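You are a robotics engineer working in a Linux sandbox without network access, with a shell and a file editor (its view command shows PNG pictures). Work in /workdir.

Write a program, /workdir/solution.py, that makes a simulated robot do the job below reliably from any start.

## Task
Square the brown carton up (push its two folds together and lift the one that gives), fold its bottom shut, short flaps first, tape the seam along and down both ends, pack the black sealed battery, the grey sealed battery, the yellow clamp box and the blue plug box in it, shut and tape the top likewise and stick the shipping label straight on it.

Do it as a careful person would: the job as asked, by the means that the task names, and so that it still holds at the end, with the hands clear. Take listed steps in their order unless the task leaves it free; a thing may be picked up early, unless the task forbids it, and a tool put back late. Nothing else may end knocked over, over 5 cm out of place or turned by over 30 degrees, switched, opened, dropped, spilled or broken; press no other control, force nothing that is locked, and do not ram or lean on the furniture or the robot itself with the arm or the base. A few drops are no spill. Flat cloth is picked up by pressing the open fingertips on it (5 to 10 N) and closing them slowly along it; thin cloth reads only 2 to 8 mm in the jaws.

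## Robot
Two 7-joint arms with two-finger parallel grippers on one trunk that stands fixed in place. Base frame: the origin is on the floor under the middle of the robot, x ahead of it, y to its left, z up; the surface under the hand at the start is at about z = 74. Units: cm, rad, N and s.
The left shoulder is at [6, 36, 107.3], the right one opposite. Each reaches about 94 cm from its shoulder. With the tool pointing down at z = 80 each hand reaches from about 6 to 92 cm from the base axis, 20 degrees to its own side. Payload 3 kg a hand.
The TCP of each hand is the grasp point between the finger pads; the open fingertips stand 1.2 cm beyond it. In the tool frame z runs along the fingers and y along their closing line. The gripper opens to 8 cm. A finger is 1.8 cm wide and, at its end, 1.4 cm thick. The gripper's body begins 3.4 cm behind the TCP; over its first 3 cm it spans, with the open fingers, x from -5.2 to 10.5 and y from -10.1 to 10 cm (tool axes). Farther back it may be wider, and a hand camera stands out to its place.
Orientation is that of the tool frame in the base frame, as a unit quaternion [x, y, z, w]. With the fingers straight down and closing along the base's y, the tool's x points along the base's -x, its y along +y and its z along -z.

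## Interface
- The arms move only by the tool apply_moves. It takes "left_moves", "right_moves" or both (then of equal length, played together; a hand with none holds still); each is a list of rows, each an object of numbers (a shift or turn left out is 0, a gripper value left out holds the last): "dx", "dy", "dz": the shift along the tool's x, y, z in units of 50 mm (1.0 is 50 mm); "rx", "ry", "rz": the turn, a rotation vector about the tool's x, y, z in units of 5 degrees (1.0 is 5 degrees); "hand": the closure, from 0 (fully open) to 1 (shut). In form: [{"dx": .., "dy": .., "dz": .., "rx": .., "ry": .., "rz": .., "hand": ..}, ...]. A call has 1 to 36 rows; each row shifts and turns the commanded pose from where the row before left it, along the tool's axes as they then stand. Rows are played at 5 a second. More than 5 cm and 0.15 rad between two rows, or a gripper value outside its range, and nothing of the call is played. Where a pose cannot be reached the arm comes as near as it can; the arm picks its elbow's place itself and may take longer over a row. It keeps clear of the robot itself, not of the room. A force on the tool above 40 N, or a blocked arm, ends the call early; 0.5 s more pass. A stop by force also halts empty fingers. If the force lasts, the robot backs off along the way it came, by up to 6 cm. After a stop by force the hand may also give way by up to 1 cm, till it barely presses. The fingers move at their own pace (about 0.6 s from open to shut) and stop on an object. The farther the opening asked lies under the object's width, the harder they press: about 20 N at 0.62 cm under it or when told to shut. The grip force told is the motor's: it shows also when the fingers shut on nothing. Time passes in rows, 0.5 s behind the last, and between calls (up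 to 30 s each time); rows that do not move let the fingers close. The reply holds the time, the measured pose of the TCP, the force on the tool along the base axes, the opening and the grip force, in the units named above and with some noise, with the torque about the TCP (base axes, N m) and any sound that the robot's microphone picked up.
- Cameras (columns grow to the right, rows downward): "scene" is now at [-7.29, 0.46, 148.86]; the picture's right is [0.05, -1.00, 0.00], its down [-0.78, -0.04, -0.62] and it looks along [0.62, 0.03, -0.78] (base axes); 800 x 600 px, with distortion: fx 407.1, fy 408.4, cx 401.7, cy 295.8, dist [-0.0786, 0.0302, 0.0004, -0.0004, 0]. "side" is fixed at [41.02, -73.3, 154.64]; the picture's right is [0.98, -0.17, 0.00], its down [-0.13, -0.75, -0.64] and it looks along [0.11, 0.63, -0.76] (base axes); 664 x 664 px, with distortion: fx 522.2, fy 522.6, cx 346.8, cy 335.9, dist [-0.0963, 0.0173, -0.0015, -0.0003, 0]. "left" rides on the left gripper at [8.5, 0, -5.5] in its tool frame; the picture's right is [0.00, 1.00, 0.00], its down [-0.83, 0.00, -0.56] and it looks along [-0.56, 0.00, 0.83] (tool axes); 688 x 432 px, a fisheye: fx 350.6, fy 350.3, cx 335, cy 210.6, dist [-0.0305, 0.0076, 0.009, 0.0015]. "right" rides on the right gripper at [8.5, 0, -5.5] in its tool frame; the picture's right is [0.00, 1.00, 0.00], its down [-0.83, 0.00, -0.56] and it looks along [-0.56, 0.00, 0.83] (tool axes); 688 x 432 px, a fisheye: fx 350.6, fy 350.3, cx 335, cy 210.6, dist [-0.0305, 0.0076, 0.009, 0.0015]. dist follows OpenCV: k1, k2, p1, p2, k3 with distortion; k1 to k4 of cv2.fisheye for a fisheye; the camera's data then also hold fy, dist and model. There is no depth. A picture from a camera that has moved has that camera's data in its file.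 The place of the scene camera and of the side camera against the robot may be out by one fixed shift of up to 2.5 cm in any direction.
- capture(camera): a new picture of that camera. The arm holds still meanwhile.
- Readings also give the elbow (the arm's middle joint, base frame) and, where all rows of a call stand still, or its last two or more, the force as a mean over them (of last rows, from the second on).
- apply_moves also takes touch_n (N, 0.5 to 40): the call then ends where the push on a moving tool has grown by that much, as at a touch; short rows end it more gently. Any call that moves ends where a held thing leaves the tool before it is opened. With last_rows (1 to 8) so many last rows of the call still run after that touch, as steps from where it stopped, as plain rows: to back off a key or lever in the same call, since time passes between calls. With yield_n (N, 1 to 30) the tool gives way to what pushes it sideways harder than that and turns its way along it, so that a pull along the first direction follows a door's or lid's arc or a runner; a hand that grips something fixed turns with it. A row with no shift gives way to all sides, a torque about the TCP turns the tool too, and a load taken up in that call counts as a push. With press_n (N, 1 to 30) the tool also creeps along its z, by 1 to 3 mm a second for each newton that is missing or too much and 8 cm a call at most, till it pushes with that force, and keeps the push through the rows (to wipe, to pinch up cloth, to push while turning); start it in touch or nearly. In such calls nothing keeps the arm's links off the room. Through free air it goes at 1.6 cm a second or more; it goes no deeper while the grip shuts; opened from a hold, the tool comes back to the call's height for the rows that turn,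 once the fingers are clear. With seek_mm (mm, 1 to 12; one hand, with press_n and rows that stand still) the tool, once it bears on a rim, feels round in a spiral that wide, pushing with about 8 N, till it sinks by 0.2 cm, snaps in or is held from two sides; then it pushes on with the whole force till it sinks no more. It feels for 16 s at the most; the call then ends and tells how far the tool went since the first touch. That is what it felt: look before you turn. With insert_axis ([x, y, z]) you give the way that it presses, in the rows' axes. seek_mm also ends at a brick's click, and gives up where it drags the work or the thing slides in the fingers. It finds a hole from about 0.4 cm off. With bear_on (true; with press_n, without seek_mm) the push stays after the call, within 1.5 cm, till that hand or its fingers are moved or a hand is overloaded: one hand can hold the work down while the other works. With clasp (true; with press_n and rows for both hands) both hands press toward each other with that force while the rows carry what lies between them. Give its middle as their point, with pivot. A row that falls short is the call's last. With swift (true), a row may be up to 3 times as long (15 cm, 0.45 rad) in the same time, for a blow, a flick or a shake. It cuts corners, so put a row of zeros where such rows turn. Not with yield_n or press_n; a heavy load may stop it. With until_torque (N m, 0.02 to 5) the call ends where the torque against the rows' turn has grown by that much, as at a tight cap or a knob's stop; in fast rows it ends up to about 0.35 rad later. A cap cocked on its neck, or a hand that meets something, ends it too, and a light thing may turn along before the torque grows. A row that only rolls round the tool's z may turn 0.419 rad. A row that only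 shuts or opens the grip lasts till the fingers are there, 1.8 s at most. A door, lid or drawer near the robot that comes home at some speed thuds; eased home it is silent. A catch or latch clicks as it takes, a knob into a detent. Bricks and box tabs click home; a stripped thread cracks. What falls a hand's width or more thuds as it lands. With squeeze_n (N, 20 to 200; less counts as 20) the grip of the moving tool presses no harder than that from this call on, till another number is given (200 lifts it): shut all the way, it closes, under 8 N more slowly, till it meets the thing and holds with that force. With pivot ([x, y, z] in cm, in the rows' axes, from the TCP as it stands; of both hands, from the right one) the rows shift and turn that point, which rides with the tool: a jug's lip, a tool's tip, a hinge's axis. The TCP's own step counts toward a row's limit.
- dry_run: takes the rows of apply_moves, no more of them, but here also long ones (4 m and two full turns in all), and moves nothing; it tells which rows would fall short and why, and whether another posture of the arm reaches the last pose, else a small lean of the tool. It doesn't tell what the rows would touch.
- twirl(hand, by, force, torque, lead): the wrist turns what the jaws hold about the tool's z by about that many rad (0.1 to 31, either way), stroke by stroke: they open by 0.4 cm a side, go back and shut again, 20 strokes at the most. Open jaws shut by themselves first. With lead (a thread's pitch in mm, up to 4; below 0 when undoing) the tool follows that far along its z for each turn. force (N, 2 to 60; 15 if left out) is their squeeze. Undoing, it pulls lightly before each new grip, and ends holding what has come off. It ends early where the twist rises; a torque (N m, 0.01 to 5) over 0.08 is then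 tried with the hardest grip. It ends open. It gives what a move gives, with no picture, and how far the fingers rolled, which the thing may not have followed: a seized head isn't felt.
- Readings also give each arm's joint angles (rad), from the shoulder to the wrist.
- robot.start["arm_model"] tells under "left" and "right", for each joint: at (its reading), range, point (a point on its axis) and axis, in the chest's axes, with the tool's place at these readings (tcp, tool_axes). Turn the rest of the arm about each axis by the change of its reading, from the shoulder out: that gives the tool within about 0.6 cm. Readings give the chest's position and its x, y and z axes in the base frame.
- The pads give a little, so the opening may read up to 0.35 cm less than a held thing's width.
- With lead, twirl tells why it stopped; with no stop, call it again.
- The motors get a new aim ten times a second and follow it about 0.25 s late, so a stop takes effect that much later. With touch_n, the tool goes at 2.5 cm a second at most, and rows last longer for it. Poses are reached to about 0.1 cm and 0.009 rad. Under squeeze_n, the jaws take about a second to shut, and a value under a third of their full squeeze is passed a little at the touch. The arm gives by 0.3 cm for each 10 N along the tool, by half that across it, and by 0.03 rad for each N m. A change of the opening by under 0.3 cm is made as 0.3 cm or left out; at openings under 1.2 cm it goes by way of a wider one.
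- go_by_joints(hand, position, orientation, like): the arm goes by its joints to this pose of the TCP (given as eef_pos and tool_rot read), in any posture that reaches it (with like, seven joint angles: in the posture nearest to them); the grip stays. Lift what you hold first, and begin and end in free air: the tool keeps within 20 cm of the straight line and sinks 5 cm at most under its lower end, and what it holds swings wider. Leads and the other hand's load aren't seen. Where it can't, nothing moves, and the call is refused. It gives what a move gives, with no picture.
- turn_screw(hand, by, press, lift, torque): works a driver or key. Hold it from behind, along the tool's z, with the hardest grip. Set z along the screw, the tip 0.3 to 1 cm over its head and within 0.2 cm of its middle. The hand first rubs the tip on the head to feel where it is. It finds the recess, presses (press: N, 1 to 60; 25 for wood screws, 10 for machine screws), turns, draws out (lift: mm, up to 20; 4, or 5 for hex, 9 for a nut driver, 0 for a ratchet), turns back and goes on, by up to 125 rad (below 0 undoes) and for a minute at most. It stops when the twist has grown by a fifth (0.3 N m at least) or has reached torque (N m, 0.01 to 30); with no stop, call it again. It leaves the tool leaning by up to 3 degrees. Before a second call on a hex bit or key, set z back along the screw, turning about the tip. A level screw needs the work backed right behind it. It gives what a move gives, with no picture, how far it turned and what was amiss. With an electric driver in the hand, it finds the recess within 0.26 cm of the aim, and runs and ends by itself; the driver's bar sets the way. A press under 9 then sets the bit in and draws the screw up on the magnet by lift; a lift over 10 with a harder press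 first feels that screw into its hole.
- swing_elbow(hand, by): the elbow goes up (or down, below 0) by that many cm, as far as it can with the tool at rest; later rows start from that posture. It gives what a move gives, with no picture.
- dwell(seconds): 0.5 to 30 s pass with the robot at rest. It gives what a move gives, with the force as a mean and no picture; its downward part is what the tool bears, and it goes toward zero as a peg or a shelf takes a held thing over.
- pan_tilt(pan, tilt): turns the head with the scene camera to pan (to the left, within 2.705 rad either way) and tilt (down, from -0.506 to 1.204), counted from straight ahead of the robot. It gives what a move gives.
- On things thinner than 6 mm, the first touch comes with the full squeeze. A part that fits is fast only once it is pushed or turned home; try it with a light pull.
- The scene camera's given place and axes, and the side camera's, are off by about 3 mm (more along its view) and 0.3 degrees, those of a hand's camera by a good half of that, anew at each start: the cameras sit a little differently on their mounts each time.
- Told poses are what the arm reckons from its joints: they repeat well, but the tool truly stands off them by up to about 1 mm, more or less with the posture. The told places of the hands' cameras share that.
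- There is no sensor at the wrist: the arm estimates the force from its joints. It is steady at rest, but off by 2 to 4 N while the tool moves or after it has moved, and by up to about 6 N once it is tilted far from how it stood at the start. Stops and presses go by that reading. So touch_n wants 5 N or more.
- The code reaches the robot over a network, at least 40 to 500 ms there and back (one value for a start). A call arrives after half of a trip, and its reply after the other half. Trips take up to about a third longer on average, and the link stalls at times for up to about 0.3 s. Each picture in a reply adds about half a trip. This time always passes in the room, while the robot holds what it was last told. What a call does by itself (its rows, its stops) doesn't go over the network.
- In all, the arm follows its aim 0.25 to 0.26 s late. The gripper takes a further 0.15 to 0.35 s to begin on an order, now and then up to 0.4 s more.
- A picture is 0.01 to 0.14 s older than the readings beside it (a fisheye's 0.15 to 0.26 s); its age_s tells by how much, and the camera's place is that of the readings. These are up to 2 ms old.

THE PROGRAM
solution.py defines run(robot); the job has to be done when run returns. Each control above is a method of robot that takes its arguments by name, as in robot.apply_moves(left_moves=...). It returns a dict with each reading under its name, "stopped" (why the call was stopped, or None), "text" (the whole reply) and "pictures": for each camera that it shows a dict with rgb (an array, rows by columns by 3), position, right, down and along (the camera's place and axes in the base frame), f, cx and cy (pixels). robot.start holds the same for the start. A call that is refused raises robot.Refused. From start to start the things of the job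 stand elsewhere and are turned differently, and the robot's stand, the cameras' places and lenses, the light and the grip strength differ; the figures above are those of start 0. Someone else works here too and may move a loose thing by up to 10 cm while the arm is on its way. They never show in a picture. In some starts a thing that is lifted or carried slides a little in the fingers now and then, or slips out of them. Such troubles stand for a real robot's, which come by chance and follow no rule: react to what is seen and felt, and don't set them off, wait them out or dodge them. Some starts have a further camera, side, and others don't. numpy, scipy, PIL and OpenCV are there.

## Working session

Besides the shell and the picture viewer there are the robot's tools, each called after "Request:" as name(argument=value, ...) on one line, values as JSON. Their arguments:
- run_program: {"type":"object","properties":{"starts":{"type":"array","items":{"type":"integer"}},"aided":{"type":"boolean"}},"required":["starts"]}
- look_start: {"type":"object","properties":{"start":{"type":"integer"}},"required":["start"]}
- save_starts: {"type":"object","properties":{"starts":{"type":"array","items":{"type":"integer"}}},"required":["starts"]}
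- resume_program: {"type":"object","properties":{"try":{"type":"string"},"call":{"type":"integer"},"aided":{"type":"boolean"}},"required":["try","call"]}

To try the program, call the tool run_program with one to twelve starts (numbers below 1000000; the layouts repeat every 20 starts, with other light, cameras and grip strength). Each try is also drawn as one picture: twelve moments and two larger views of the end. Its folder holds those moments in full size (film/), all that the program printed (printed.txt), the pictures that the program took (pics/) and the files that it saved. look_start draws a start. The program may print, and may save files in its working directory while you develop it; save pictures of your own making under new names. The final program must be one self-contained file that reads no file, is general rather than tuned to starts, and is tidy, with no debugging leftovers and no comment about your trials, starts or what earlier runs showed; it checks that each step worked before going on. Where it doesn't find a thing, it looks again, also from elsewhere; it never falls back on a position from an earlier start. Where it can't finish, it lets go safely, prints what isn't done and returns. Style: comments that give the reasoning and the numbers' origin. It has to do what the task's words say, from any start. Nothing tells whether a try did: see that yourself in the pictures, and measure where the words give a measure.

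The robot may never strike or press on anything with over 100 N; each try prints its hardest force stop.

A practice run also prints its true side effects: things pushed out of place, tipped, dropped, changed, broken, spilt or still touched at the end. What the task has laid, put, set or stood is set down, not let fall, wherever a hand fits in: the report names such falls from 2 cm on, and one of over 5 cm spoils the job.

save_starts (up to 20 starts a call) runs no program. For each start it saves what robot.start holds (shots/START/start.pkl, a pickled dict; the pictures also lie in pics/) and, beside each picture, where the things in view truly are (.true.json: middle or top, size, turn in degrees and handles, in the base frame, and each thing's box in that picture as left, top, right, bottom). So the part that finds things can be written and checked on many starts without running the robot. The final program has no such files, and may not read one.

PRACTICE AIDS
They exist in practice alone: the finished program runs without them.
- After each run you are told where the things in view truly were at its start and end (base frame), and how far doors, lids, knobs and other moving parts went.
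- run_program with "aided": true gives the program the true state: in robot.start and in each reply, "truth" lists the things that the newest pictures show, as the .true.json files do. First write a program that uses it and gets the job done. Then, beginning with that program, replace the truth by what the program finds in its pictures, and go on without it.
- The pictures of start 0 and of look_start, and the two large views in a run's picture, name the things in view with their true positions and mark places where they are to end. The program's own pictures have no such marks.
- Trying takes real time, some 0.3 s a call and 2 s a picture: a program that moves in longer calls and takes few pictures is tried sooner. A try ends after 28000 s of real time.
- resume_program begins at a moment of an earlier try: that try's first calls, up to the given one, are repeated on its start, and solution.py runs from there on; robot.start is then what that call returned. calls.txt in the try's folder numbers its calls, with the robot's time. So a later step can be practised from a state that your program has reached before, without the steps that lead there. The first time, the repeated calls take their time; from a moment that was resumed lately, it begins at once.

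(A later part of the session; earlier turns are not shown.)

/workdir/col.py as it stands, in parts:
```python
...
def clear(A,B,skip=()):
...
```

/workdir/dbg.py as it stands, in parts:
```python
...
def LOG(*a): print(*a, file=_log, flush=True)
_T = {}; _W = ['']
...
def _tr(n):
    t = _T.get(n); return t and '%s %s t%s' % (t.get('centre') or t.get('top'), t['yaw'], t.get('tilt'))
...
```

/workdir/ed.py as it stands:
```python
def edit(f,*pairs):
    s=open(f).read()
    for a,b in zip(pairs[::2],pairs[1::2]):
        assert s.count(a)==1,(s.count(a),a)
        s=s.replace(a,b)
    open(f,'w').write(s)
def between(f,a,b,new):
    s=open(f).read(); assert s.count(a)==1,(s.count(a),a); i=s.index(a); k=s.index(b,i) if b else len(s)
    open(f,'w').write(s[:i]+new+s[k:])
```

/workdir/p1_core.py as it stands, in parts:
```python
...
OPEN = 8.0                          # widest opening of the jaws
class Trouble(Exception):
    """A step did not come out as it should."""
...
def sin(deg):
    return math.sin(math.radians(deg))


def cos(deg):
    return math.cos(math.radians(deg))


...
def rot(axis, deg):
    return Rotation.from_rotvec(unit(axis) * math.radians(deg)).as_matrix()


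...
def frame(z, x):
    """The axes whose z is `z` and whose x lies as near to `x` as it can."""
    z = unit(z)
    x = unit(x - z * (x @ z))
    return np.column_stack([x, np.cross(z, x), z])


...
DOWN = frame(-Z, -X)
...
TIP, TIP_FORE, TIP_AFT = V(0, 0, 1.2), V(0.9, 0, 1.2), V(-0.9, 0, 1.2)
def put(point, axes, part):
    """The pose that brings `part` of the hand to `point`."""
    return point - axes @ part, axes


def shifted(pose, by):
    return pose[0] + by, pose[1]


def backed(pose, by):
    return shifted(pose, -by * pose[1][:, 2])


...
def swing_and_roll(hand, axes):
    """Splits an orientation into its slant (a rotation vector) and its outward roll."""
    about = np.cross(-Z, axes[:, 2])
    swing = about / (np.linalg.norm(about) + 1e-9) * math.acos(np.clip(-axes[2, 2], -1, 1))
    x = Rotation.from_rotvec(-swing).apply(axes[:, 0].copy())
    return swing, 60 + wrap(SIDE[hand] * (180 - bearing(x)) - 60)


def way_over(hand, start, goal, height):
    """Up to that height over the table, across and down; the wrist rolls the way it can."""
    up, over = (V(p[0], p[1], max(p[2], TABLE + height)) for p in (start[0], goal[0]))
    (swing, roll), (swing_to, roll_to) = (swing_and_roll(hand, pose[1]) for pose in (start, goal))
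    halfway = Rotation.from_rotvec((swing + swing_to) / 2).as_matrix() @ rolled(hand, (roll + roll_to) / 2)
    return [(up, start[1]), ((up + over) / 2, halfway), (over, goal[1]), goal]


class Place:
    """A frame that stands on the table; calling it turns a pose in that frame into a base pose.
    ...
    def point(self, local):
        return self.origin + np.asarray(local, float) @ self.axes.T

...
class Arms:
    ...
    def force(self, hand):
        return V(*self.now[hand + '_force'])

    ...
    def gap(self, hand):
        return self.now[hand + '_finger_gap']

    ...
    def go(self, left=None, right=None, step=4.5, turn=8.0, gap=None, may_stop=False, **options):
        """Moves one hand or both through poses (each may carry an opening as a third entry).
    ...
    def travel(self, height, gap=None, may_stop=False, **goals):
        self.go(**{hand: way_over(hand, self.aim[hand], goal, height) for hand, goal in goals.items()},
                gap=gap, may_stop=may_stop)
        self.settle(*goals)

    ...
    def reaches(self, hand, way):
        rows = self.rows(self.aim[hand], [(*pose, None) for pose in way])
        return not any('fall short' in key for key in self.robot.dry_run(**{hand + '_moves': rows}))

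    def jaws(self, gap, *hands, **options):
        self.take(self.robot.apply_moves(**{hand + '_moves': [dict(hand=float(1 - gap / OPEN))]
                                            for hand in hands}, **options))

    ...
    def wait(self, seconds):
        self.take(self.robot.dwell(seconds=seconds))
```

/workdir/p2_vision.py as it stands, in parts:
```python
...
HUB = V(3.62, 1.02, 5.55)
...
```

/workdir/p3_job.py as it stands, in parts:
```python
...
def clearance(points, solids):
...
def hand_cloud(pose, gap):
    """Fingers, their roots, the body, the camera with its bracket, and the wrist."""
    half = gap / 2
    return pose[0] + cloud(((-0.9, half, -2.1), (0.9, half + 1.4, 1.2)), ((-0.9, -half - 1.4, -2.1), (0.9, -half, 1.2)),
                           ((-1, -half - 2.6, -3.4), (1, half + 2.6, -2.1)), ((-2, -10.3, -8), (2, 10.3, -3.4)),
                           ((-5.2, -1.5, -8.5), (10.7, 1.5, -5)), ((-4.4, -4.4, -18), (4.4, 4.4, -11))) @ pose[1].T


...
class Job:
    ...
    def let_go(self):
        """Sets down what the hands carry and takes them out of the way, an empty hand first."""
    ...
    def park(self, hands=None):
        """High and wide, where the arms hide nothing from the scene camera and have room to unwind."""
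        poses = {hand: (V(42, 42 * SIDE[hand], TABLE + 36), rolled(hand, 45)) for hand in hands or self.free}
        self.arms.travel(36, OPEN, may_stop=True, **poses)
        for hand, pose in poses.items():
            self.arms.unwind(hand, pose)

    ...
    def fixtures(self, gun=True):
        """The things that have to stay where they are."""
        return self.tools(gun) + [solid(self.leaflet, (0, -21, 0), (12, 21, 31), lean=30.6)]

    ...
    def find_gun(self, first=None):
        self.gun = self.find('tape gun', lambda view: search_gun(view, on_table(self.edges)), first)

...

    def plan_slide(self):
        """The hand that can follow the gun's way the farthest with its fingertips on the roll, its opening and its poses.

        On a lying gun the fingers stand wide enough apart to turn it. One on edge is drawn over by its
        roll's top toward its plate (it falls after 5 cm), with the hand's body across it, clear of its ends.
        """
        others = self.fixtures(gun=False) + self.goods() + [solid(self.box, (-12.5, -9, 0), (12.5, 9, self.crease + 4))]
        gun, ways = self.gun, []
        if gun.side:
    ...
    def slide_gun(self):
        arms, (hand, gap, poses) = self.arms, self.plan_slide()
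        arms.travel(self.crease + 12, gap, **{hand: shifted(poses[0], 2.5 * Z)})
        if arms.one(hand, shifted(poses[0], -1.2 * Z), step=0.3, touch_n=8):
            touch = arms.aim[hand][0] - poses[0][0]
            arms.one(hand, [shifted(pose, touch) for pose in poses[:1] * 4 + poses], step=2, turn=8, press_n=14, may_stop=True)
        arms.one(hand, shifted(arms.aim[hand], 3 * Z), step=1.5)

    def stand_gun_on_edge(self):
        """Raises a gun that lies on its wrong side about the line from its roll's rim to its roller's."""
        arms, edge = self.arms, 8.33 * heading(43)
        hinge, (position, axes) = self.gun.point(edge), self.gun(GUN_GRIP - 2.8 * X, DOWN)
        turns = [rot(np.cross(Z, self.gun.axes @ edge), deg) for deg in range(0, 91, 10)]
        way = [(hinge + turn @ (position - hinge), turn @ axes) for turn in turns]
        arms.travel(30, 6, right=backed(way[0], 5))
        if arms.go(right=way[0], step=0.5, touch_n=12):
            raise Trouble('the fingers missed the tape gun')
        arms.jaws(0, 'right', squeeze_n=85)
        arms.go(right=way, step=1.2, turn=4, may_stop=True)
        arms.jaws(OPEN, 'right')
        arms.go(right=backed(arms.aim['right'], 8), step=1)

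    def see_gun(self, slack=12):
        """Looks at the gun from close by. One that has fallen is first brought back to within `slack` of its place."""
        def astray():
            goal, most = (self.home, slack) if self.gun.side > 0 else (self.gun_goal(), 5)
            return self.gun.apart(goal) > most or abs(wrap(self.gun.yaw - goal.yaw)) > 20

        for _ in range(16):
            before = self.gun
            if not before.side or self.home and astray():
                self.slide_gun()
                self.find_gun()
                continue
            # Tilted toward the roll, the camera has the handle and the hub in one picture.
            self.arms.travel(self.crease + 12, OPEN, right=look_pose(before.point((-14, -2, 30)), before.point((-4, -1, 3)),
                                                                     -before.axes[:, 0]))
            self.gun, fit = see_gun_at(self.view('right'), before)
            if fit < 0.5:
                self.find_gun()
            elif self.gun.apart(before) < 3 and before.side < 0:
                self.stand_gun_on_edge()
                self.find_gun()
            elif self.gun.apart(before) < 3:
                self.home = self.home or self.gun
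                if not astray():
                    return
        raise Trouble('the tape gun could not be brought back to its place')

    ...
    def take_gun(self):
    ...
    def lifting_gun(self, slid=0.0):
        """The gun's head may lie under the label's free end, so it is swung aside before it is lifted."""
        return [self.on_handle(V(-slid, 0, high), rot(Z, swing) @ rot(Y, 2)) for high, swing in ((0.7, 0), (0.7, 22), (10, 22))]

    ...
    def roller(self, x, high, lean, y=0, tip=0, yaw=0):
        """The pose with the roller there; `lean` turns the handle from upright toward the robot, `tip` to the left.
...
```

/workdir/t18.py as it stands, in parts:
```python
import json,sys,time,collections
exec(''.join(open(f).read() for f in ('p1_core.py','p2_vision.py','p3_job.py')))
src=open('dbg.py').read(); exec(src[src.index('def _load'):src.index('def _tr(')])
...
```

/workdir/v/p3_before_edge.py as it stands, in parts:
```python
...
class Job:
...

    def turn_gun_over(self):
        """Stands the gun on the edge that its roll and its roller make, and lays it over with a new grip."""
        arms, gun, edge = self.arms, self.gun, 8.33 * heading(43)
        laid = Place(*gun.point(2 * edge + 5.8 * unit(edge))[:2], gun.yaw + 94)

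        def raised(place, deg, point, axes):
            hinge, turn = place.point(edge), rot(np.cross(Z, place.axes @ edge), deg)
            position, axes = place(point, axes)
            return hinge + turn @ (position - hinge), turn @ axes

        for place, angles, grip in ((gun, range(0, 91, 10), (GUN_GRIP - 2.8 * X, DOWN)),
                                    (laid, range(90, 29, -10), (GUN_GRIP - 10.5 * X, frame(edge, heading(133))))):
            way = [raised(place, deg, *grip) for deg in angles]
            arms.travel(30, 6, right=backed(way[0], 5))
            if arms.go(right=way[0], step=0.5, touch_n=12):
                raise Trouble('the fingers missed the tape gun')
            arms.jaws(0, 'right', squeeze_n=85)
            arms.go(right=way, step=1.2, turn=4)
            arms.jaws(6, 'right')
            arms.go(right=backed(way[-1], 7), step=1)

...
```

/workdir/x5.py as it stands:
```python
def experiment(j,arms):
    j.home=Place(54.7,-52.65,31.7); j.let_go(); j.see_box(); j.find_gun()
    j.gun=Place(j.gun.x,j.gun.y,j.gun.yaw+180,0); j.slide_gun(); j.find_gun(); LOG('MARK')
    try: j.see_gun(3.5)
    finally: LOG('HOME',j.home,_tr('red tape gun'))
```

Request:
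resume_program(try="098_start130", call=174, aided=true)

```text
start 130: the program crashed; ended at 489 s after 39 calls; force stops 0; side effects: none; picture: runs/111_start130/film.png
truly, at the start (base frame, cm): brown carton middle [54.7, -9.1, 74.2], turned -102.0 degrees; black sealed battery middle [80.1, -1.5, 76.9], turned -48.0 degrees; brown carton inside top [50.3, -8.2, 82.8], turned -102.0 degrees; grey sealed battery middle [52.9, 14.6, 76.9], turned 143.0 degrees; yellow clamp box middle [45.4, 30.9, 76.0], turned 62.0 degrees; blue plug box middle [58.5, 35.5, 76.2], turned 30.0 degrees; shipping label middle [77.0, -44.8, 81.5], turned -89.0 degrees; brown carton back top flap middle [60.4, -27.7, 75.2], turned to 0.0 degrees (shut 90.0, open 0.0); brown carton right top flap middle [59.4, -31.0, 74.5], turned to -0.0 degrees (shut 90.0, open 0.0); brown carton back wall middle [51.3, -25.8, 75.2], turned to 178.0 degrees (shut 90.0, open 0.0); brown carton right wall middle [50.5, -29.2, 74.5], turned to 2.0 degrees (shut 90.0, open 0.0); brown carton back bottom flap middle [42.1, -23.9, 75.2], turned to 0.0 degrees (shut 90.0, open 0.0); brown carton right bottom flap middle [41.7, -27.4, 74.5], turned to -0.0 degrees (shut 90.0, open 0.0); red tape gun middle [54.9, -52.7, 76.9], turned 32.0 degrees; brown carton front top flap middle [63.9, -11.0, 74.2], turned to 0.0 degrees (shut 90.0, open 0.0); label feeder middle [79.6, -44.8, 77.7], turned -89.0 degrees
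truly, at the end (base frame, cm): brown carton middle [51.4, 16.7, 87.6], turned 177.0 degrees; black sealed battery middle [71.8, 43.0, 76.9], turned 0.0 degrees; brown carton inside top [51.0, 8.0, 92.1], turned 177.0 degrees; grey sealed battery middle [52.1, 41.0, 76.9], turned 180.0 degrees; yellow clamp box middle [62.0, 41.9, 76.0], turned 180.0 degrees; blue plug box middle [71.0, 32.0, 76.2], turned -90.0 degrees; shipping label middle [77.0, -44.8, 81.5], turned -89.0 degrees; brown carton front bottom flap middle [51.2, 13.2, 95.3], turned to 52.7 degrees (shut 90.0, open 0.0); brown carton right bottom flap middle [43.0, 8.3, 92.5], turned to 87.9 degrees (shut 90.0, open 0.0); brown carton right wall middle [38.7, 8.6, 87.6], turned to 89.3 degrees (shut 90.0, open 0.0); brown carton front top flap middle [51.4, 16.5, 78.3], turned to 1.8 degrees (shut 90.0, open 0.0); brown carton left bottom flap middle [58.8, 7.7, 92.5], turned to 87.9 degrees (shut 90.0, open 0.0); brown carton back bottom flap middle [50.6, 2.8, 95.3], turned to 52.7 degrees (shut 90.0, open 0.0)
truly, parts that move: brown carton back top flap turns from 90 (shut) to 0 (open) degrees: 0 at the start, 0 to 2.8 on the way, 0.3 at the end; brown carton right top flap turns from 90 (shut) to 0 (open) degrees: -0 at the start, -0.1 to -0 on the way, -0 at the end; brown carton back wall turns from 90 (shut) to 0 (open) degrees: 178 at the start, 45.2 to 178 on the way, 90.7 at the end; brown carton right wall turns from 90 (shut) to 0 (open) degrees: 2 at the start, 2 to 134.8 on the way, 89.3 at the end; brown carton back bottom flap turns from 90 (shut) to 0 (open) degrees: 0 at the start, -63.4 to 90.3 on the way, 52.7 at the end; brown carton right bottom flap turns from 90 (shut) to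 0 (open) degrees: -0 at the start, -0 to 115.2 on the way, 87.9 at the end; brown carton front top flap turns from 90 (shut) to 0 (open) degrees: 0 at the start, 0 to 2.3 on the way, 1.8 at the end; brown carton left bottom flap turns from 90 (shut) to 0 (open) degrees: 0 at the start, 0 to 115.2 on the way, 87.9 at the end
Traceback (most recent call last):
  File "solution.py", line 2195, in run
    j=Job(robot); _job[0]=j; vars(j).update(_load(RESUME["state"])); experiment(j,j.arms)
                                                                     ~~~~~~~~~~^^^^^^^^^^
  File "solution.py", line 2191, in experiment
    try: j.see_gun(3.5)
         ~~~~~~~~~^^^^^
  File "solution.py", line 1659, in see_gun
    self.slide_gun()
    ~~~~~~~~~~~~~~^^
  File "solution.py", line 1629, in slide_gun
    arms, (hand, gap, poses) = self.arms, self.plan_slide()
                                          ~~~~~~~~~~~~~~~^^
  File "solution.py", line 1626, in plan_slide
    raise Trouble('the tape gun lies where no hand gets at it')
<run_path>.Trouble: the tape gun lies where no hand gets at it
```

```bash
cd /workdir && cat > lg2 <<'E'
#!/bin/bash
d=$(ls -d runs/* | tail -1); [ -n "$1" ] && d=$(ls -d runs/$1* | tail -1)
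grep -v "PIC\|park\|watch\|look_aro\|reaches\|refine\|let_go" $d/log.txt | sed 's/J\[[^]]*\]//g; s/ [fklr][bt]=[-0-9]*//g; s/B\[[^]]*\]\/[-0-9]*//; s/  */ /g' | cut -c1-${2:-140}
E
chmod +x lg2; ./lg2 | head -60
```

```text
 > see_box ((51.0, 7.8, -3.2 deg), array([53., 53., 89., 89.]), ' w=89')
 > find_gun ((56.4, -17.4, 156.0 deg), 0, '[53.6, -16.4, 78.6] -26.0 t90')
 422.3 slide_gun:789 L[56.5,-17.3,88.0] F[1,1,0] g0.0 G[53.6,-16.4,78.6]/-26/t90 w=89 
 424.5 slide_gun:790 L[56.5,-17.4,86.5] F[1,-1,1] g0.0 G[53.7,-16.5,78.6]/-26/t90 w=89 !! row 8 (left hand): TOUCH
 427.6 slide_gun:792 L[53.8,-23.9,86.5] F[1,2,14] g0.0 G[51.6,-21.9,78.6]/-44/t90 w=89 
 428.6 slide_gun:793 L[53.6,-23.8,88.6] F[1,0,-2] g0.0 
 > find_gun ((54.0, -24.5, 135.0 deg), 0, '[51.6, -21.9, 78.6] -44.0 t90')
MARK
 441.5 slide_gun:789 L[54.3,-24.4,87.9] F[1,-1,-2] g0.0 G[51.6,-21.9,78.6]/-44/t90 w=89 
 443.8 slide_gun:790 L[54.2,-24.4,86.6] F[0,0,1] g0.0 !! row 8 (left hand): TOUCH
 446.8 slide_gun:792 L[59.1,-19.7,86.5] F[-0,-1,13] g0.0 G[55.7,-18.1,78.6]/-27/t90 w=89 
 447.9 slide_gun:793 L[59.1,-19.4,88.5] F[1,-1,-1] g0.0 G[55.7,-18.1,78.6]/-27/t90 w=89 
 > find_gun ((59.7, -20.5, 153.0 deg), 0, '[55.7, -18.1, 78.6] -27.0 t90')
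 460.7 slide_gun:789 L[59.9,-20.4,88.0] F[1,1,-1] g0.0 G[55.7,-18.1,78.6]/-27/t90 w=89 
 463.1 slide_gun:790 L[59.8,-20.5,86.6] F[0,-1,-1] g0.0 G[55.7,-18.2,78.6]/-27/t90 w=89 !! row 8 (left hand): TOUCH
 466.1 slide_gun:792 L[63.0,-14.5,86.6] F[-1,-3,14] g0.0 G[58.4,-13.3,78.6]/-10/t90 w=89 
 467.2 slide_gun:793 L[63.0,-14.2,88.6] F[0,-2,-2] g0.0 G[58.4,-13.2,78.6]/-10/t90 w=89 
 > find_gun ((61.9, -15.0, 165.0 deg), 0, None)
 478.3 slide_gun:789 R[61.8,-15.0,88.1] F[-1,-0,0] g0.0 Gh[-2.0,0.2,8.8]/-10/t90 w=89 
 480.7 slide_gun:790 R[61.9,-15.0,86.6] F[0,-1,-1] g0.0 Gh[-1.7,0.2,7.3]/-10/t90 w=89 !! row 9 (right hand): TOUCH
 483.8 slide_gun:792 R[63.8,-8.1,86.5] F[-1,-2,16] g0.0 Gh[-0.9,1.3,7.4]/7/t90 w=89 
 484.8 slide_gun:793 R[63.6,-8.2,88.6] F[-1,-1,-1] g0.0 Gh[-1.1,1.0,9.5]/7/t90 w=89 
 > find_gun ((63.9, -8.0, 183.0 deg), 0, None)
HOME (54.7, -52.6, 31.7 deg) None
```

```bash
cd /workdir && cat > e.py <<'E'
from ed import *
old=open('v/p3_before_edge.py').read()
between('p3_job.py','    def plan_slide(self):','    def stand_gun_on_edge',old[old.index('    def plan_slide(self):'):old.index('    def turn_gun_over')])
edit('p3_job.py','''    def see_gun(self, slack=12):''','''    def lay_gun_down(self):
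        """Takes a gun that stands on edge by its roll, carries it to its own place and tips it toward its plate.

        At 50 degrees it is well past its balance, and the hand's body is still 2 cm over the table.
        """
        arms, gun, high = self.arms, self.gun, 8.6
        x, y, _ = (self.home or gun).point(HUB * (0, 1, 0))
        ends = sorted((X, -X), key=lambda end: abs(swing_and_roll('right', gun(Z, frame(-Z, end))[1])[1] - 30))
        for end, turn in itertools.product(ends, (0, 40, -40, 80, -80)):
            def tipped(deg, lift):
                return Place(x, y, gun.yaw + turn)((high * cos(deg) + 2.9 * sin(deg) + lift) * Z, rot(X, deg) @ frame(-Z, end))

            grip = gun(high * Z, frame(-Z, end))
            way = [shifted(grip, 9 * Z), tipped(0, 9), tipped(0, 1), tipped(25, 1), tipped(50, 1), tipped(50, 0.2)]
            there = way_over('right', arms.aim['right'], backed(grip, 5), self.crease + 12)
            if (clearance(hand_cloud(way[-1], OPEN), self.fixtures(gun=False)) > 0.5
                    and arms.reaches('right', there + [grip] + way + [backed(way[-1], 8)])):
                break
        else:
            raise Trouble('the tape gun stands where the hand does not get at it')
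        arms.go(right=there, gap=OPEN)
        if not arms.go(right=grip, step=0.5, touch_n=10):
            arms.jaws(0, 'right', squeeze_n=60)
            if arms.gap('right') > 4:
                arms.go(right=way, step=2.5, turn=6, may_stop=True)
        arms.jaws(OPEN, 'right')
        arms.go(right=backed(arms.aim['right'], 8), step=1)

    def see_gun(self, slack=12):''',
'''            if not before.side or self.home and astray():
                self.slide_gun()
''','''            if not before.side or self.home and astray():
                (self.slide_gun if before.side else self.lay_gun_down)()
''')
E
PYTHONPATH=. python3 e.py; sed -i 's/j.slide_gun()/j.lay_gun_down()/' x5.py; sed -i 's/    try: j.see_gun(3.5)/    try: j.see_gun(3.5)\n    except Trouble as e: LOG(repr(e))/' x5.py; ./mk x=x5.py 098_start130 4
```

```text
try 098_start130 call 157
```

Request:
resume_program(try="098_start130", call=174, aided=true)

```text
start 130: the program crashed; ended at 418 s after 9 calls; force stops 0; side effects: pk carton right is still touched; picture: runs/112_start130/film.png
truly, at the start (base frame, cm): brown carton middle [54.7, -9.1, 74.2], turned -102.0 degrees; black sealed battery middle [80.1, -1.5, 76.9], turned -48.0 degrees; brown carton inside top [50.3, -8.2, 82.8], turned -102.0 degrees; grey sealed battery middle [52.9, 14.6, 76.9], turned 143.0 degrees; yellow clamp box middle [45.4, 30.9, 76.0], turned 62.0 degrees; blue plug box middle [58.5, 35.5, 76.2], turned 30.0 degrees; shipping label middle [77.0, -44.8, 81.5], turned -89.0 degrees; brown carton back top flap middle [60.4, -27.7, 75.2], turned to 0.0 degrees (shut 90.0, open 0.0); brown carton right top flap middle [59.4, -31.0, 74.5], turned to -0.0 degrees (shut 90.0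, open 0.0); brown carton back wall middle [51.3, -25.8, 75.2], turned to 178.0 degrees (shut 90.0, open 0.0); brown carton right wall middle [50.5, -29.2, 74.5], turned to 2.0 degrees (shut 90.0, open 0.0); brown carton back bottom flap middle [42.1, -23.9, 75.2], turned to 0.0 degrees (shut 90.0, open 0.0); brown carton right bottom flap middle [41.7, -27.4, 74.5], turned to -0.0 degrees (shut 90.0, open 0.0); red tape gun middle [54.9, -52.7, 76.9], turned 32.0 degrees; brown carton front top flap middle [63.9, -11.0, 74.2], turned to 0.0 degrees (shut 90.0, open 0.0); label feeder middle [79.6, -44.8, 77.7], turned -89.0 degrees
truly, at the end (base frame, cm): brown carton middle [25.2, 16.4, 82.4], turned -180.0 degrees; black sealed battery middle [71.8, 43.0, 76.9], turned 0.0 degrees; brown carton inside top [21.8, 7.7, 85.2], turned -180.0 degrees; grey sealed battery middle [52.1, 41.0, 76.9], turned 180.0 degrees; yellow clamp box middle [62.0, 41.9, 76.0], turned 180.0 degrees; blue plug box middle [71.0, 32.0, 76.2], turned -90.0 degrees; shipping label middle [77.0, -44.8, 81.5], turned -89.0 degrees; brown carton left wall middle [33.0, 7.7, 91.7], turned to 89.9 degrees (shut 90.0, open 0.0); brown carton left top flap middle [39.9, 7.7, 85.9], turned to 1.5 degrees (shut 90.0, open 0.0); brown carton left bottom flap middle [26.5, 7.7, 91.5], turned to 87.4 degrees (shut 90.0, open 0.0); brown carton back wall middle [25.2, -1.0, 82.4], turned to 90.1 degrees (shut 90.0, open 0.0); brown carton front bottom flap middle [19.3, 13.0, 87.3], turned to 51.7 degrees (shut 90.0, open 0.0); brown carton back bottom flap middle [19.3, 2.4, 87.4], turned to 51.7 degrees (shut 90.0, open 0.0); brown carton front top flap middle [32.4, 16.3, 76.4], turned to 1.0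 degrees (shut 90.0, open 0.0); brown carton back top flap middle [32.4, -1.0, 76.4], turned to 0.6 degrees (shut 90.0, open 0.0)
truly, parts that move: brown carton back top flap turns from 90 (shut) to 0 (open) degrees: 0 at the start, 0 to 2.6 on the way, 0.6 at the end; brown carton right top flap turns from 90 (shut) to 0 (open) degrees: -0 at the start, -0 to -0 on the way, -0 at the end; brown carton back wall turns from 90 (shut) to 0 (open) degrees: 178 at the start, 90.1 to 178 on the way, 90.1 at the end; brown carton right wall turns from 90 (shut) to 0 (open) degrees: 2 at the start, 2 to 89.5 on the way, 89.5 at the end; brown carton back bottom flap turns from 90 (shut) to 0 (open) degrees: 0 at the start, 0 to 90.3 on the way, 51.7 at the end; brown carton right bottom flap turns from 90 (shut) to 0 (open) degrees: -0 at the start, -0 to 90 on the way, 87.8 at the end; brown carton front top flap turns from 90 (shut) to 0 (open) degrees: 0 at the start, 0 to 1.6 on the way, 1 at the end; brown carton front bottom flap turns from 90 (shut) to 0 (open) degrees: 90.3 at the start, 51.7 to 90.3 on the way, 51.7 at the end
Traceback (most recent call last):
  File "solution.py", line 2216, in run
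    j=Job(robot); _job[0]=j; vars(j).update(_load(RESUME["state"])); experiment(j,j.arms)
                                                                     ~~~~~~~~~~^^^^^^^^^^
  File "solution.py", line 2209, in experiment
    j.home=Place(54.7,-52.65,31.7); j.let_go(); j.see_box(); j.find_gun()
                                                ~~~~~~~~~^^
  File "solution.py", line 2164, in g
    r = f(*a, **k); LOG('       >', name, show(r, *a)); return r
  File "solution.py", line 1071, in see_box
    raise Trouble('the carton does not stand as it should')
<run_path>.Trouble: the carton does not stand as it should
```

```bash
cd /workdir && ./lg2 | head -70
```

```text
(no output)
```

```bash
cd /workdir && head -12 runs/112_start130/log.txt | sed 's/J\[.*\]//' | cut -c1-190; echo; head -5 runs/111_start130/log.txt | cut -c1-190; grep -B4 "left the tool" runs/098_start130/log.txt | tail -5 | cut -c1-170; ls runs/112_start130/film | head -20; head -5 runs/112_start130/calls.txt; tail -12 runs/112_start130/calls.txt
```

```text
 401.4 let_go:102 L[44.5,6.8,94.3] F[-5,-1,16] g8.0 R[67.7,7.3,103.0] F[0,-0,-5] g2.2/26N B[52.0,7.2,92.1]/-180 kt=3  
 403.6 let_go:103 L[42.6,9.3,98.8] F[2,-1,-1] g8.0 B[51.0,8.1,92.1]/177 fb=53 ft=2 kb=58 lb=88 rb=88  
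 406.7 park:127 L[42.1,42.0,109.7] F[1,-2,-1] g8.0 B[51.0,8.1,92.1]/177 fb=53 ft=2 kb=53 lb=88 rb=88   
 407.9 let_go:102 L[42.1,41.9,109.7] F[0,-2,-0] g8.0 R[67.7,7.3,103.0] F[-1,-1,0] g4.7 B[38.5,8.2,92.1]/-179 fb=53 ft=2 kb=53 lb=88 rb=88 thud 
 409.2 let_go:103 R[67.7,1.3,103.0] F[-1,-2,-1] g4.7 B[21.7,7.6,85.1]/-180 fb=52 lb=87  
 414.4 park:127 R[42.1,-42.0,110.3] F[-0,-3,-3] g8.0 B[21.8,7.7,85.2]/-180 fb=52 lb=87   
 417.1 watch:137 L[44.9,24.8,114.3] F[1,0,-1] g8.0 R[44.8,-10.3,114.2] F[1,1,-2] g8.0 B[21.8,7.7,85.2]/-180 fb=52 kb=52 lb=87   
 417.1 watch:139 PIC ['left']
 417.1 watch:139 PIC ['right']
       > refine [28.9  9.7 16.6  0.8 53.  50.6 89.  89. ] fit 0.30

 398.1 let_go:102 L[44.5,6.8,94.3] F[-4,0,16] g8.0 R[57.5,-17.7,93.5] F[0,-2,-1] g0.0 B[52.0,7.2,92.1]/-180 kt=3  
 399.5 let_go:103 L[42.7,9.4,98.8] F[2,-1,-1] g8.0 B[51.0,8.0,92.1]/177 fb=53 kb=58 lb=88 rb=88 w=89  
 402.6 park:127 L[42.1,42.0,109.6] F[-0,-1,-0] g8.0 B[51.0,8.0,92.1]/177 fb=53 kb=53 lb=88 rb=88 w=89 J[0.1,-0.6,-0.2,2.6,-0.1,1.2,-0.8]  
 403.9 let_go:102 L[42.1,42.0,109.6] F[-0,-1,-0] g8.0 R[57.5,-17.7,93.6] F[1,-0,-1] g2.5   
 405.3 let_go:103 R[58.0,-20.8,98.6] F[-0,-1,-1] g2.5   
 390.7 gun_in_han:876 PIC ['right']
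       > gun_in_hand [1.3 0. ]
 393.9 run_tape:937 R[53.3,-55.7,86.9] F[0,0,-7] g2.2/26N B[52.0,7.2,92.1]/-180 Gh[0.0,-0.1,-0.0]/54/t2 kt=3 J[-0.3,0.2,-0.1,2.3,-0.0,0.6,-1.3]  
 397.2 run_tape:938 R[57.5,-17.7,93.6] F[1,-3,1] g0.0 B[52.0,7.2,92.1]/-180 Gh[1.1,-9.0,13.7]/-26/t90 kt=3 J[0.1,0.2,0.2,2.2,0.7,0.8,0.3]  !! row 14 (right hand): the hel
TROUBLE Trouble('stopped in row 14 (right hand): the held thing left the tool; the commanded pose is now the measured one') ['once:1026', 'run_tape:938', 'go:1251', 'go:-
00_394s.png
01_394s.png
02_394s.png
03_417s.png
04_417s.png
05_417s.png
06_417s.png
07_417s.png
08_417s.png
09_418s.png
10_418s.png
11_418s.png
1 1.2 s pan_tilt
2 4.0 s apply_moves
3 4.2 s capture
4 7.0 s apply_moves
5 7.2 s capture
172 390.9 s capture
173 393.9 s apply_moves
174 400.5 s apply_moves
175 401.4 s apply_moves
176 403.6 s apply_moves
177 406.7 s apply_moves
178 407.9 s apply_moves
179 409.2 s apply_moves
180 414.4 s apply_moves
181 417.1 s apply_moves
182 417.3 s capture
183 417.6 s capture
```

View /workdir/runs/112_start130/film.png

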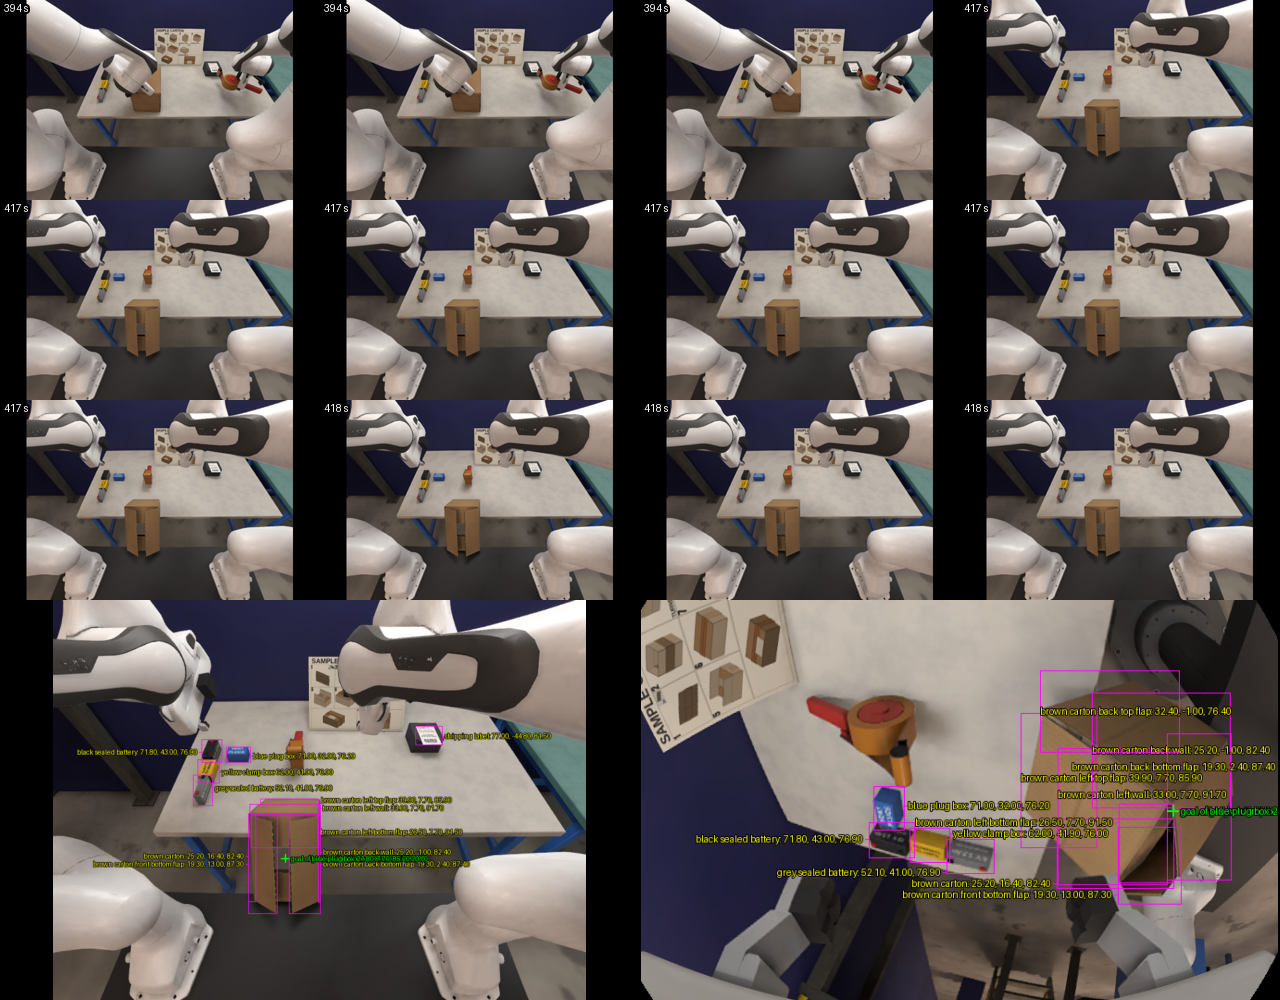

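```bash
cd /workdir && cat > x5.py <<'E'
def experiment(j,arms):
    j.home=None; j.park(); j.take_gun(); j.askew=0
    arms.go(right=j.lifting_gun(), step=1.6, turn=6)
    arms.go(right=[j.roller(8,12,50,-28,50),j.roller(8,6,50,-24,0),j.roller(8,2,52,-24,0)],step=3)
    arms.jaws(8,'right'); arms.wait(1.5); LOG('LANDED',_tr('red tape gun'))
    j.put_back.clear(); j.let_go(); j.find_gun()
    try:
        if not j.gun.side:
            j.gun=Place(j.gun.x,j.gun.y,j.gun.yaw+180,0); j.lay_gun_down(); j.find_gun(); LOG('MARK')
        j.see_gun(3.5)
    except Trouble as e: LOG(repr(e))
    LOG('HOME',j.home,_tr('red tape gun'))
E
./mk x=x5.py 098_start117 4
```

```text
try 098_start117 call 119
```

Request:
resume_program(try="098_start117", call=119, aided=true)

```text
start 117: the program ran to its end; ended at 361 s after 30 calls; force stops 0; side effects: none; picture: runs/113_start117/film.png
truly, at the start (base frame, cm): brown carton middle [58.0, 8.5, 74.2], turned -90.0 degrees; black sealed battery middle [62.9, 36.3, 76.9], turned -64.0 degrees; brown carton inside top [53.5, 8.5, 82.8], turned -90.0 degrees; grey sealed battery middle [57.7, 46.6, 76.9], turned 5.0 degrees; yellow clamp box middle [77.5, 18.4, 76.0], turned 23.0 degrees; blue plug box middle [76.4, 39.7, 76.2], turned -89.0 degrees; shipping label middle [75.5, -30.0, 81.5], turned -90.0 degrees; brown carton back bottom flap middle [48.6, -8.5, 75.2], turned to 0.0 degrees (shut 90.0, open 0.0); brown carton right bottom flap middle [49.0, -12.0, 74.5], turned to -0.0 degrees (shut 90.0, open 0.0); brown carton back wall middle [58.0, -8.5, 75.2], turned to 178.0 degrees (shut 90.0, open 0.0); brown carton right wall middle [58.0, -12.0, 74.5], turned to 2.0 degrees (shut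 90.0, open 0.0); brown carton front bottom flap middle [48.6, 8.5, 74.2], turned to 0.0 degrees (shut 90.0, open 0.0); brown carton left bottom flap middle [49.0, 12.0, 74.9], turned to 0.0 degrees (shut 90.0, open 0.0); brown carton back top flap middle [67.4, -8.5, 75.2], turned to 0.0 degrees (shut 90.0, open 0.0); brown carton right top flap middle [67.0, -12.0, 74.5], turned to -0.0 degrees (shut 90.0, open 0.0); brown carton left wall middle [58.0, 12.0, 74.9], turned to 2.0 degrees (shut 90.0, open 0.0)
truly, at the end (base frame, cm): brown carton middle [52.4, 15.9, 87.6], turned 180.0 degrees; black sealed battery middle [69.0, 46.9, 76.9], turned -90.0 degrees; brown carton inside top [52.3, 7.2, 92.1], turned 180.0 degrees; grey sealed battery middle [72.1, 30.8, 76.9], turned -90.0 degrees; yellow clamp box middle [57.0, 49.0, 76.0], turned 0.0 degrees; blue plug box middle [76.4, 39.7, 76.2], turned -89.0 degrees; shipping label middle [75.5, -30.0, 81.5], turned -90.0 degrees; red tape gun middle [52.9, -36.9, 76.9], turned 40.0 degrees; brown carton front bottom flap middle [52.3, 12.5, 95.3], turned to 53.0 degrees (shut 90.0, open 0.0); label feeder middle [78.1, -30.0, 77.7], turned -90.0 degrees; brown carton right bottom flap middle [44.2, 7.2, 92.4], turned to 88.5 degrees (shut 90.0, open 0.0); brown carton right wall middle [39.9, 7.3, 87.6], turned to 88.4 degrees (shut 90.0, open 0.0); brown carton front top flap middle [52.3, 15.8, 78.3], turned to 1.6 degrees (shut 90.0, open 0.0); brown carton back wall middle [51.8, -1.4, 87.6], turned to 91.6 degrees (shut 90.0, open 0.0); brown carton left bottom flap middle [59.9, 7.3, 92.4], turned to 88.6 degrees (shut 90.0, open 0.0); brown carton back bottom flap middle [51.8, 1.9, 95.4], turned to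 50.7 degrees (shut 90.0, open 0.0)
truly, parts that move: brown carton back bottom flap turns from 90 (shut) to 0 (open) degrees: 0 at the start, 0 to 50.7 on the way, 50.7 at the end; brown carton right bottom flap turns from 90 (shut) to 0 (open) degrees: -0 at the start, -0 to 88.5 on the way, 88.5 at the end; brown carton back wall turns from 90 (shut) to 0 (open) degrees: 178 at the start, 91.6 to 178 on the way, 91.6 at the end; brown carton right wall turns from 90 (shut) to 0 (open) degrees: 2 at the start, 2 to 88.4 on the way, 88.4 at the end; brown carton front bottom flap turns from 90 (shut) to 0 (open) degrees: 0 at the start, 0 to 53 on the way, 53 at the end; brown carton left bottom flap turns from 90 (shut) to 0 (open) degrees: 0 at the start, 0 to 88.6 on the way, 88.6 at the end; brown carton back top flap turns from 90 (shut) to 0 (open) degrees: 0 at the start, 0 to 0.8 on the way, 0.8 at the end; brown carton right top flap turns from 90 (shut) to 0 (open) degrees: -0 at the start, -0 to -0 on the way, -0 at the end
```

```bash
cd /workdir && ./lg2 | sed -n '/LANDED/,$p' | sed 's/L\[42.0,42[^g]*g8.0//; s/w=89//' | head -60
```

```text
LANDED [50.7, -17.0, 86.5] 0.0 t90
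 > find_gun ((51.4, -22.9, 22.5 deg), 1, '[51.4, -22.9, 76.9] 22.0 t0')
 344.9 slide_gun:781 R[54.4,-20.5,83.3] F[-1,-1,0] g7.0 G[51.4,-22.9,76.9]/22/t0 w=88 
 347.9 slide_gun:782 R[54.4,-20.6,80.6] F[-1,-1,2] g7.0 !! row 11 (right hand): TOUCH
 352.9 slide_gun:784 R[55.0,-33.9,80.6] F[-5,-2,13] g7.0 G[52.9,-36.9,76.9]/40/t0 
 354.0 slide_gun:785 R[55.0,-33.9,83.0] F[-2,-2,1] g7.0 
 > find_gun ((52.7, -37.1, 40.0 deg), 1, '[52.9, -36.9, 76.9] 40.0 t0')
 360.4 see_gun:842 R[48.5,-43.0,96.7] F[-2,1,3] g8.0 G[52.9,-36.9,76.9]/40/t0 
HOME (54.5, -35.8, 34.6 deg) [52.9, -36.9, 76.9] 40.0 t0
```

```bash
cd /workdir && cat > x5.py <<'E'
def experiment(j,arms):
    j.home=None; j.park(); j.see_gun(); home=j.home
    try:
        j.home=Place(home.x-6,home.y+3,-105); j.see_gun(4); j.home=home; LOG('LANDED')
        j.stand_gun_on_edge(); j.find_gun()
        if not j.gun.side:
            j.gun=Place(j.gun.x,j.gun.y,j.gun.yaw+180,0); j.lay_gun_down(); j.find_gun(); LOG('MARK')
        j.see_gun(3.5)
    except Trouble as e: LOG(repr(e))
    LOG('HOME',j.home,_tr('red tape gun'))
E
./mk x=x5.py 098_start117 4
```

```text
try 098_start117 call 119
```

Request:
resume_program(try="098_start117", call=119, aided=true)

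```text
start 117: the program ran to its end; ended at 539 s after 98 calls; force stops 12, the hardest at 40 N; side effects: none; picture: runs/114_start117/film.png
truly, at the start (base frame, cm): brown carton middle [58.0, 8.5, 74.2], turned -90.0 degrees; black sealed battery middle [62.9, 36.3, 76.9], turned -64.0 degrees; brown carton inside top [53.5, 8.5, 82.8], turned -90.0 degrees; grey sealed battery middle [57.7, 46.6, 76.9], turned 5.0 degrees; yellow clamp box middle [77.5, 18.4, 76.0], turned 23.0 degrees; blue plug box middle [76.4, 39.7, 76.2], turned -89.0 degrees; shipping label middle [75.5, -30.0, 81.5], turned -90.0 degrees; brown carton back bottom flap middle [48.6, -8.5, 75.2], turned to 0.0 degrees (shut 90.0, open 0.0); brown carton right bottom flap middle [49.0, -12.0, 74.5], turned to -0.0 degrees (shut 90.0, open 0.0); brown carton back wall middle [58.0, -8.5, 75.2], turned to 178.0 degrees (shut 90.0, open 0.0); brown carton right wall middle [58.0, -12.0, 74.5], turned to 2.0 degrees (shut 90.0, open 0.0); brown carton front bottom flap middle [48.6, 8.5, 74.2], turned to 0.0 degrees (shut 90.0, open 0.0); brown carton left bottom flap middle [49.0, 12.0, 74.9], turned to 0.0 degrees (shut 90.0, open 0.0); brown carton back top flap middle [67.4, -8.5, 75.2], turned to 0.0 degrees (shut 90.0, open 0.0); brown carton right top flap middle [67.0, -12.0, 74.5], turned to -0.0 degrees (shut 90.0, open 0.0); brown carton left wall middle [58.0, 12.0, 74.9], turned to 2.0 degrees (shut 90.0, open 0.0)
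truly, at the end (base frame, cm): brown carton middle [52.4, 15.9, 87.6], turned 180.0 degrees; black sealed battery middle [69.0, 46.9, 76.9], turned -90.0 degrees; brown carton inside top [52.3, 7.2, 92.1], turned 180.0 degrees; grey sealed battery middle [72.1, 30.8, 76.9], turned -90.0 degrees; yellow clamp box middle [57.0, 49.0, 76.0], turned 0.0 degrees; blue plug box middle [76.4, 39.7, 76.2], turned -89.0 degrees; shipping label middle [75.5, -30.0, 81.5], turned -90.0 degrees; red tape gun middle [57.1, -38.6, 82.7], turned -134.0 degrees; label feeder middle [78.1, -30.0, 77.7], turned -90.0 degrees; brown carton front bottom flap middle [52.3, 12.5, 95.3], turned to 53.0 degrees (shut 90.0, open 0.0); brown carton right bottom flap middle [44.2, 7.2, 92.4], turned to 88.5 degrees (shut 90.0, open 0.0); brown carton back wall middle [51.8, -1.4, 87.6], turned to 91.6 degrees (shut 90.0, open 0.0); brown carton back top flap middle [51.8, -1.4, 78.3], turned to 0.8 degrees (shut 90.0, open 0.0); brown carton right wall middle [39.9, 7.3, 87.6], turned to 88.4 degrees (shut 90.0, open 0.0); brown carton front top flap middle [52.3, 15.8, 78.3], turned to 1.6 degrees (shut 90.0, open 0.0); brown carton left bottom flap middle [59.9, 7.3, 92.4], turned to 88.6 degrees (shut 90.0, open 0.0)
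truly, parts that move: brown carton back bottom flap turns from 90 (shut) to 0 (open) degrees: 0 at the start, 0 to 50.7 on the way, 50.7 at the end; brown carton right bottom flap turns from 90 (shut) to 0 (open) degrees: -0 at the start, -0 to 88.5 on the way, 88.5 at the end; brown carton back wall turns from 90 (shut) to 0 (open) degrees: 178 at the start, 91.6 to 178 on the way, 91.6 at the end; brown carton right wall turns from 90 (shut) to 0 (open) degrees: 2 at the start, 2 to 88.4 on the way, 88.4 at the end; brown carton front bottom flap turns from 90 (shut) to 0 (open) degrees: 0 at the start, 0 to 53 on the way, 53 at the end; brown carton left bottom flap turns from 90 (shut) to 0 (open) degrees: 0 at the start, 0 to 88.6 on the way, 88.6 at the end; brown carton back top flap turns from 90 (shut) to 0 (open) degrees: 0 at the start, 0 to 0.8 on the way, 0.8 at the end; brown carton right top flap turns from 90 (shut) to 0 (open) degrees: -0 at the start, -0 to -0 on the way, -0 at the end
```

```bash
cd /workdir && ./lg2 | sed -n '/LANDED/,$p' | sed 's/L\[4[12].[0-9],4[12][^g]*g8.0//; s/w=8[89]//' | head -60
```

```text
LANDED
 524.8 stand_gun_:793 R[47.0,-24.6,81.9] F[-2,-1,1] g6.0 G[49.2,-30.4,76.9]/-86/t0 
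 527.4 stand_gun_:794 R[47.0,-24.6,77.0] F[-1,-1,1] g6.0 
 528.8 stand_gun_:796  R[47.0,-24.6,77.0] F[-2,1,4] g2.2/38N Gh[-3.0,-0.1,-1.0]/-87/t0 
 535.0 stand_gun_:797 R[59.1,-36.4,88.2] F[1,-2,14] g2.2/38N Gh[-2.9,-0.1,-1.0]/-133/t90 
 537.0 stand_gun_:798  R[59.1,-36.4,88.2] F[-2,-1,3] g8.0 G[57.1,-38.6,82.7]/-134/t90 
 539.0 stand_gun_:799 R[62.5,-39.7,87.7] F[-1,-0,3] g8.0 G[57.1,-38.6,82.7]/-134/t90 right hand orow 6 (row 6: the arm is stretched; short b
Trouble('a pose is out of reach')
HOME (54.5, -35.8, 34.6 deg) [57.1, -38.6, 82.7] -134.0 t90
```

```bash
cd /workdir && ./lg2 | sed '/LANDED/,$d' | grep "find_gun\|:784\|TROU" | sed 's/w=8[89]//' | cut -c1-150 | head -32
```

```text
 318.9 slide_gun:784 R[50.2,-34.0,80.7] F[-1,-1,4] g7.0 G[47.1,-34.9,76.9]/10/t0 !! row 22 (right hand): the force on the tool passed its li
 > find_gun ((47.1, -34.9, 9.8 deg), 1, '[47.1, -34.9, 76.9] 10.0 t0')
 337.4 slide_gun:784 R[50.2,-33.8,80.7] F[-1,0,2] g7.0 G[47.0,-34.9,76.9]/8/t0 !! row 11 (right hand): the force on the tool passed its limi
 > find_gun ((47.0, -34.9, 8.7 deg), 1, '[47.0, -34.9, 76.9] 8.0 t0')
 356.1 slide_gun:784 R[50.5,-33.6,80.7] F[-1,-1,2] g7.0 G[46.9,-35.0,76.9]/6/t0 !! row 10 (right hand): the force on the tool passed its lim
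 > find_gun ((46.9, -35.0, 6.5 deg), 1, '[46.9, -35.0, 76.9] 6.0 t0')
 374.7 slide_gun:784 R[50.2,-33.9,80.6] F[-3,-1,2] g7.0 G[46.9,-35.0,76.9]/5/t0 !! row 11 (right hand): the force on the tool passed its lim
 > find_gun ((46.9, -35.0, 5.5 deg), 1, '[46.9, -35.0, 76.9] 5.0 t0')
 392.9 slide_gun:784 R[50.1,-33.9,80.6] F[-0,1,2] g7.0 G[46.3,-34.3,76.9]/-7/t0 !! row 12 (right hand): the force on the tool passed its lim
 > find_gun ((46.3, -34.4, -6.3 deg), 1, '[46.3, -34.3, 76.9] -7.0 t0')
 410.0 slide_gun:784 R[50.3,-33.8,80.7] F[-2,0,2] g7.0 G[46.3,-34.2,76.9]/-8/t0 !! row 11 (right hand): the force on the tool passed its lim
 > find_gun ((46.3, -34.2, -7.5 deg), 1, '[46.3, -34.2, 76.9] -8.0 t0')
 427.3 slide_gun:784 R[50.1,-34.0,80.6] F[-0,-1,3] g7.0 G[46.4,-34.0,76.9]/-10/t0 !! row 11 (right hand): the force on the tool passed its l
 > find_gun ((46.3, -34.0, -10.0 deg), 1, '[46.4, -34.0, 76.9] -10.0 t0')
 448.0 slide_gun:784 R[50.1,-34.0,80.6] F[-2,-1,2] g7.0 G[47.0,-31.8,76.9]/-44/t0 !! row 21 (right hand): the force on the tool passed its l
 > find_gun ((47.1, -31.9, -44.7 deg), 1, '[47.0, -31.8, 76.9] -44.0 t0')
 463.2 slide_gun:784 R[50.4,-33.9,80.6] F[-2,-0,3] g7.0 G[47.0,-31.9,76.9]/-45/t0 !! row 10 (right hand): the force on the tool passed its l
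 > find_gun ((47.1, -31.9, -44.9 deg), 1, '[47.0, -31.9, 76.9] -45.0 t0')
 478.3 slide_gun:784 R[50.3,-33.9,80.7] F[-0,-2,2] g7.0 !! row 10 (right hand): the force on the tool passed its limit at 40 N (the readings
 > find_gun ((47.0, -31.9, -45.0 deg), 1, '[47.0, -31.9, 76.9] -45.0 t0')
 495.1 slide_gun:784 R[50.1,-34.2,80.6] F[-1,0,1] g7.0 G[48.7,-30.6,76.9]/-83/t0 !! row 18 (right hand): the force on the tool passed its li
 > find_gun ((48.6, -30.7, -84.4 deg), 1, '[48.7, -30.6, 76.9] -83.0 t0')
 512.2 slide_gun:784 R[50.0,-34.1,80.7] F[-2,-2,0] g7.0 G[49.2,-30.4,76.9]/-86/t0 !! row 11 (right hand): the force on the tool passed its l
 > find_gun ((49.3, -30.4, -86.3 deg), 1, '[49.2, -30.4, 76.9] -86.0 t0')
```

```bash
cd /workdir && grep -m1 "passed its limit" runs/114_start117/log.txt | cut -c150-400; cat > x6.py <<'E'
def experiment(j,arms):
    j.home=None; j.park(); j.see_gun(); home=j.home
    j.home=Place(home.x-6,home.y+3,10); j.slide_gun()
    def truth():
        t=_T['red tape gun']; return Place(*t['centre'][:2],t['yaw'])
    sign=-1
    for gap,press,turn in ((7,14,8),(7,14,8),(5,14,8),(5,14,8),(7,8,8),(7,8,8),(7,14,3),(7,14,3),(8,10,5),(8,10,5),(7,0,8),(7,0,8)):
        g=truth(); hub=g.point(HUB)
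        poses=[put(hub,rot(Z,-35+sign*(d-30))@DOWN,TIP) for d in range(0,61,6)]
        arms.travel(12,gap,right=shifted(poses[0],2.5*Z))
        arms.go(right=shifted(poses[0],-.5*Z),step=.3,touch_n=8)
        touch=arms.aim['right'][0]-poses[0][0]
        if press: s=arms.go(right=[shifted(p,touch) for p in poses[:1]*4+poses],step=2,turn=turn,press_n=press,may_stop=True)
        else: s=arms.go(right=[shifted(p,touch-.3*Z) for p in poses],step=2,turn=turn,may_stop=True)
        LOG('VAR',gap,press,turn,sign,'stopped',s,'F',np.round(arms.force('right')),'turned',truth().yaw-g.yaw)
        arms.go(right=shifted(arms.aim['right'],3*Z),step=1.5); sign=-sign
E
./mk x=x6.py 098_start117 4
```

```text
orce on the tool passed its limit at 40 N (the readings are from after the stop)
try 098_start117 call 119
```

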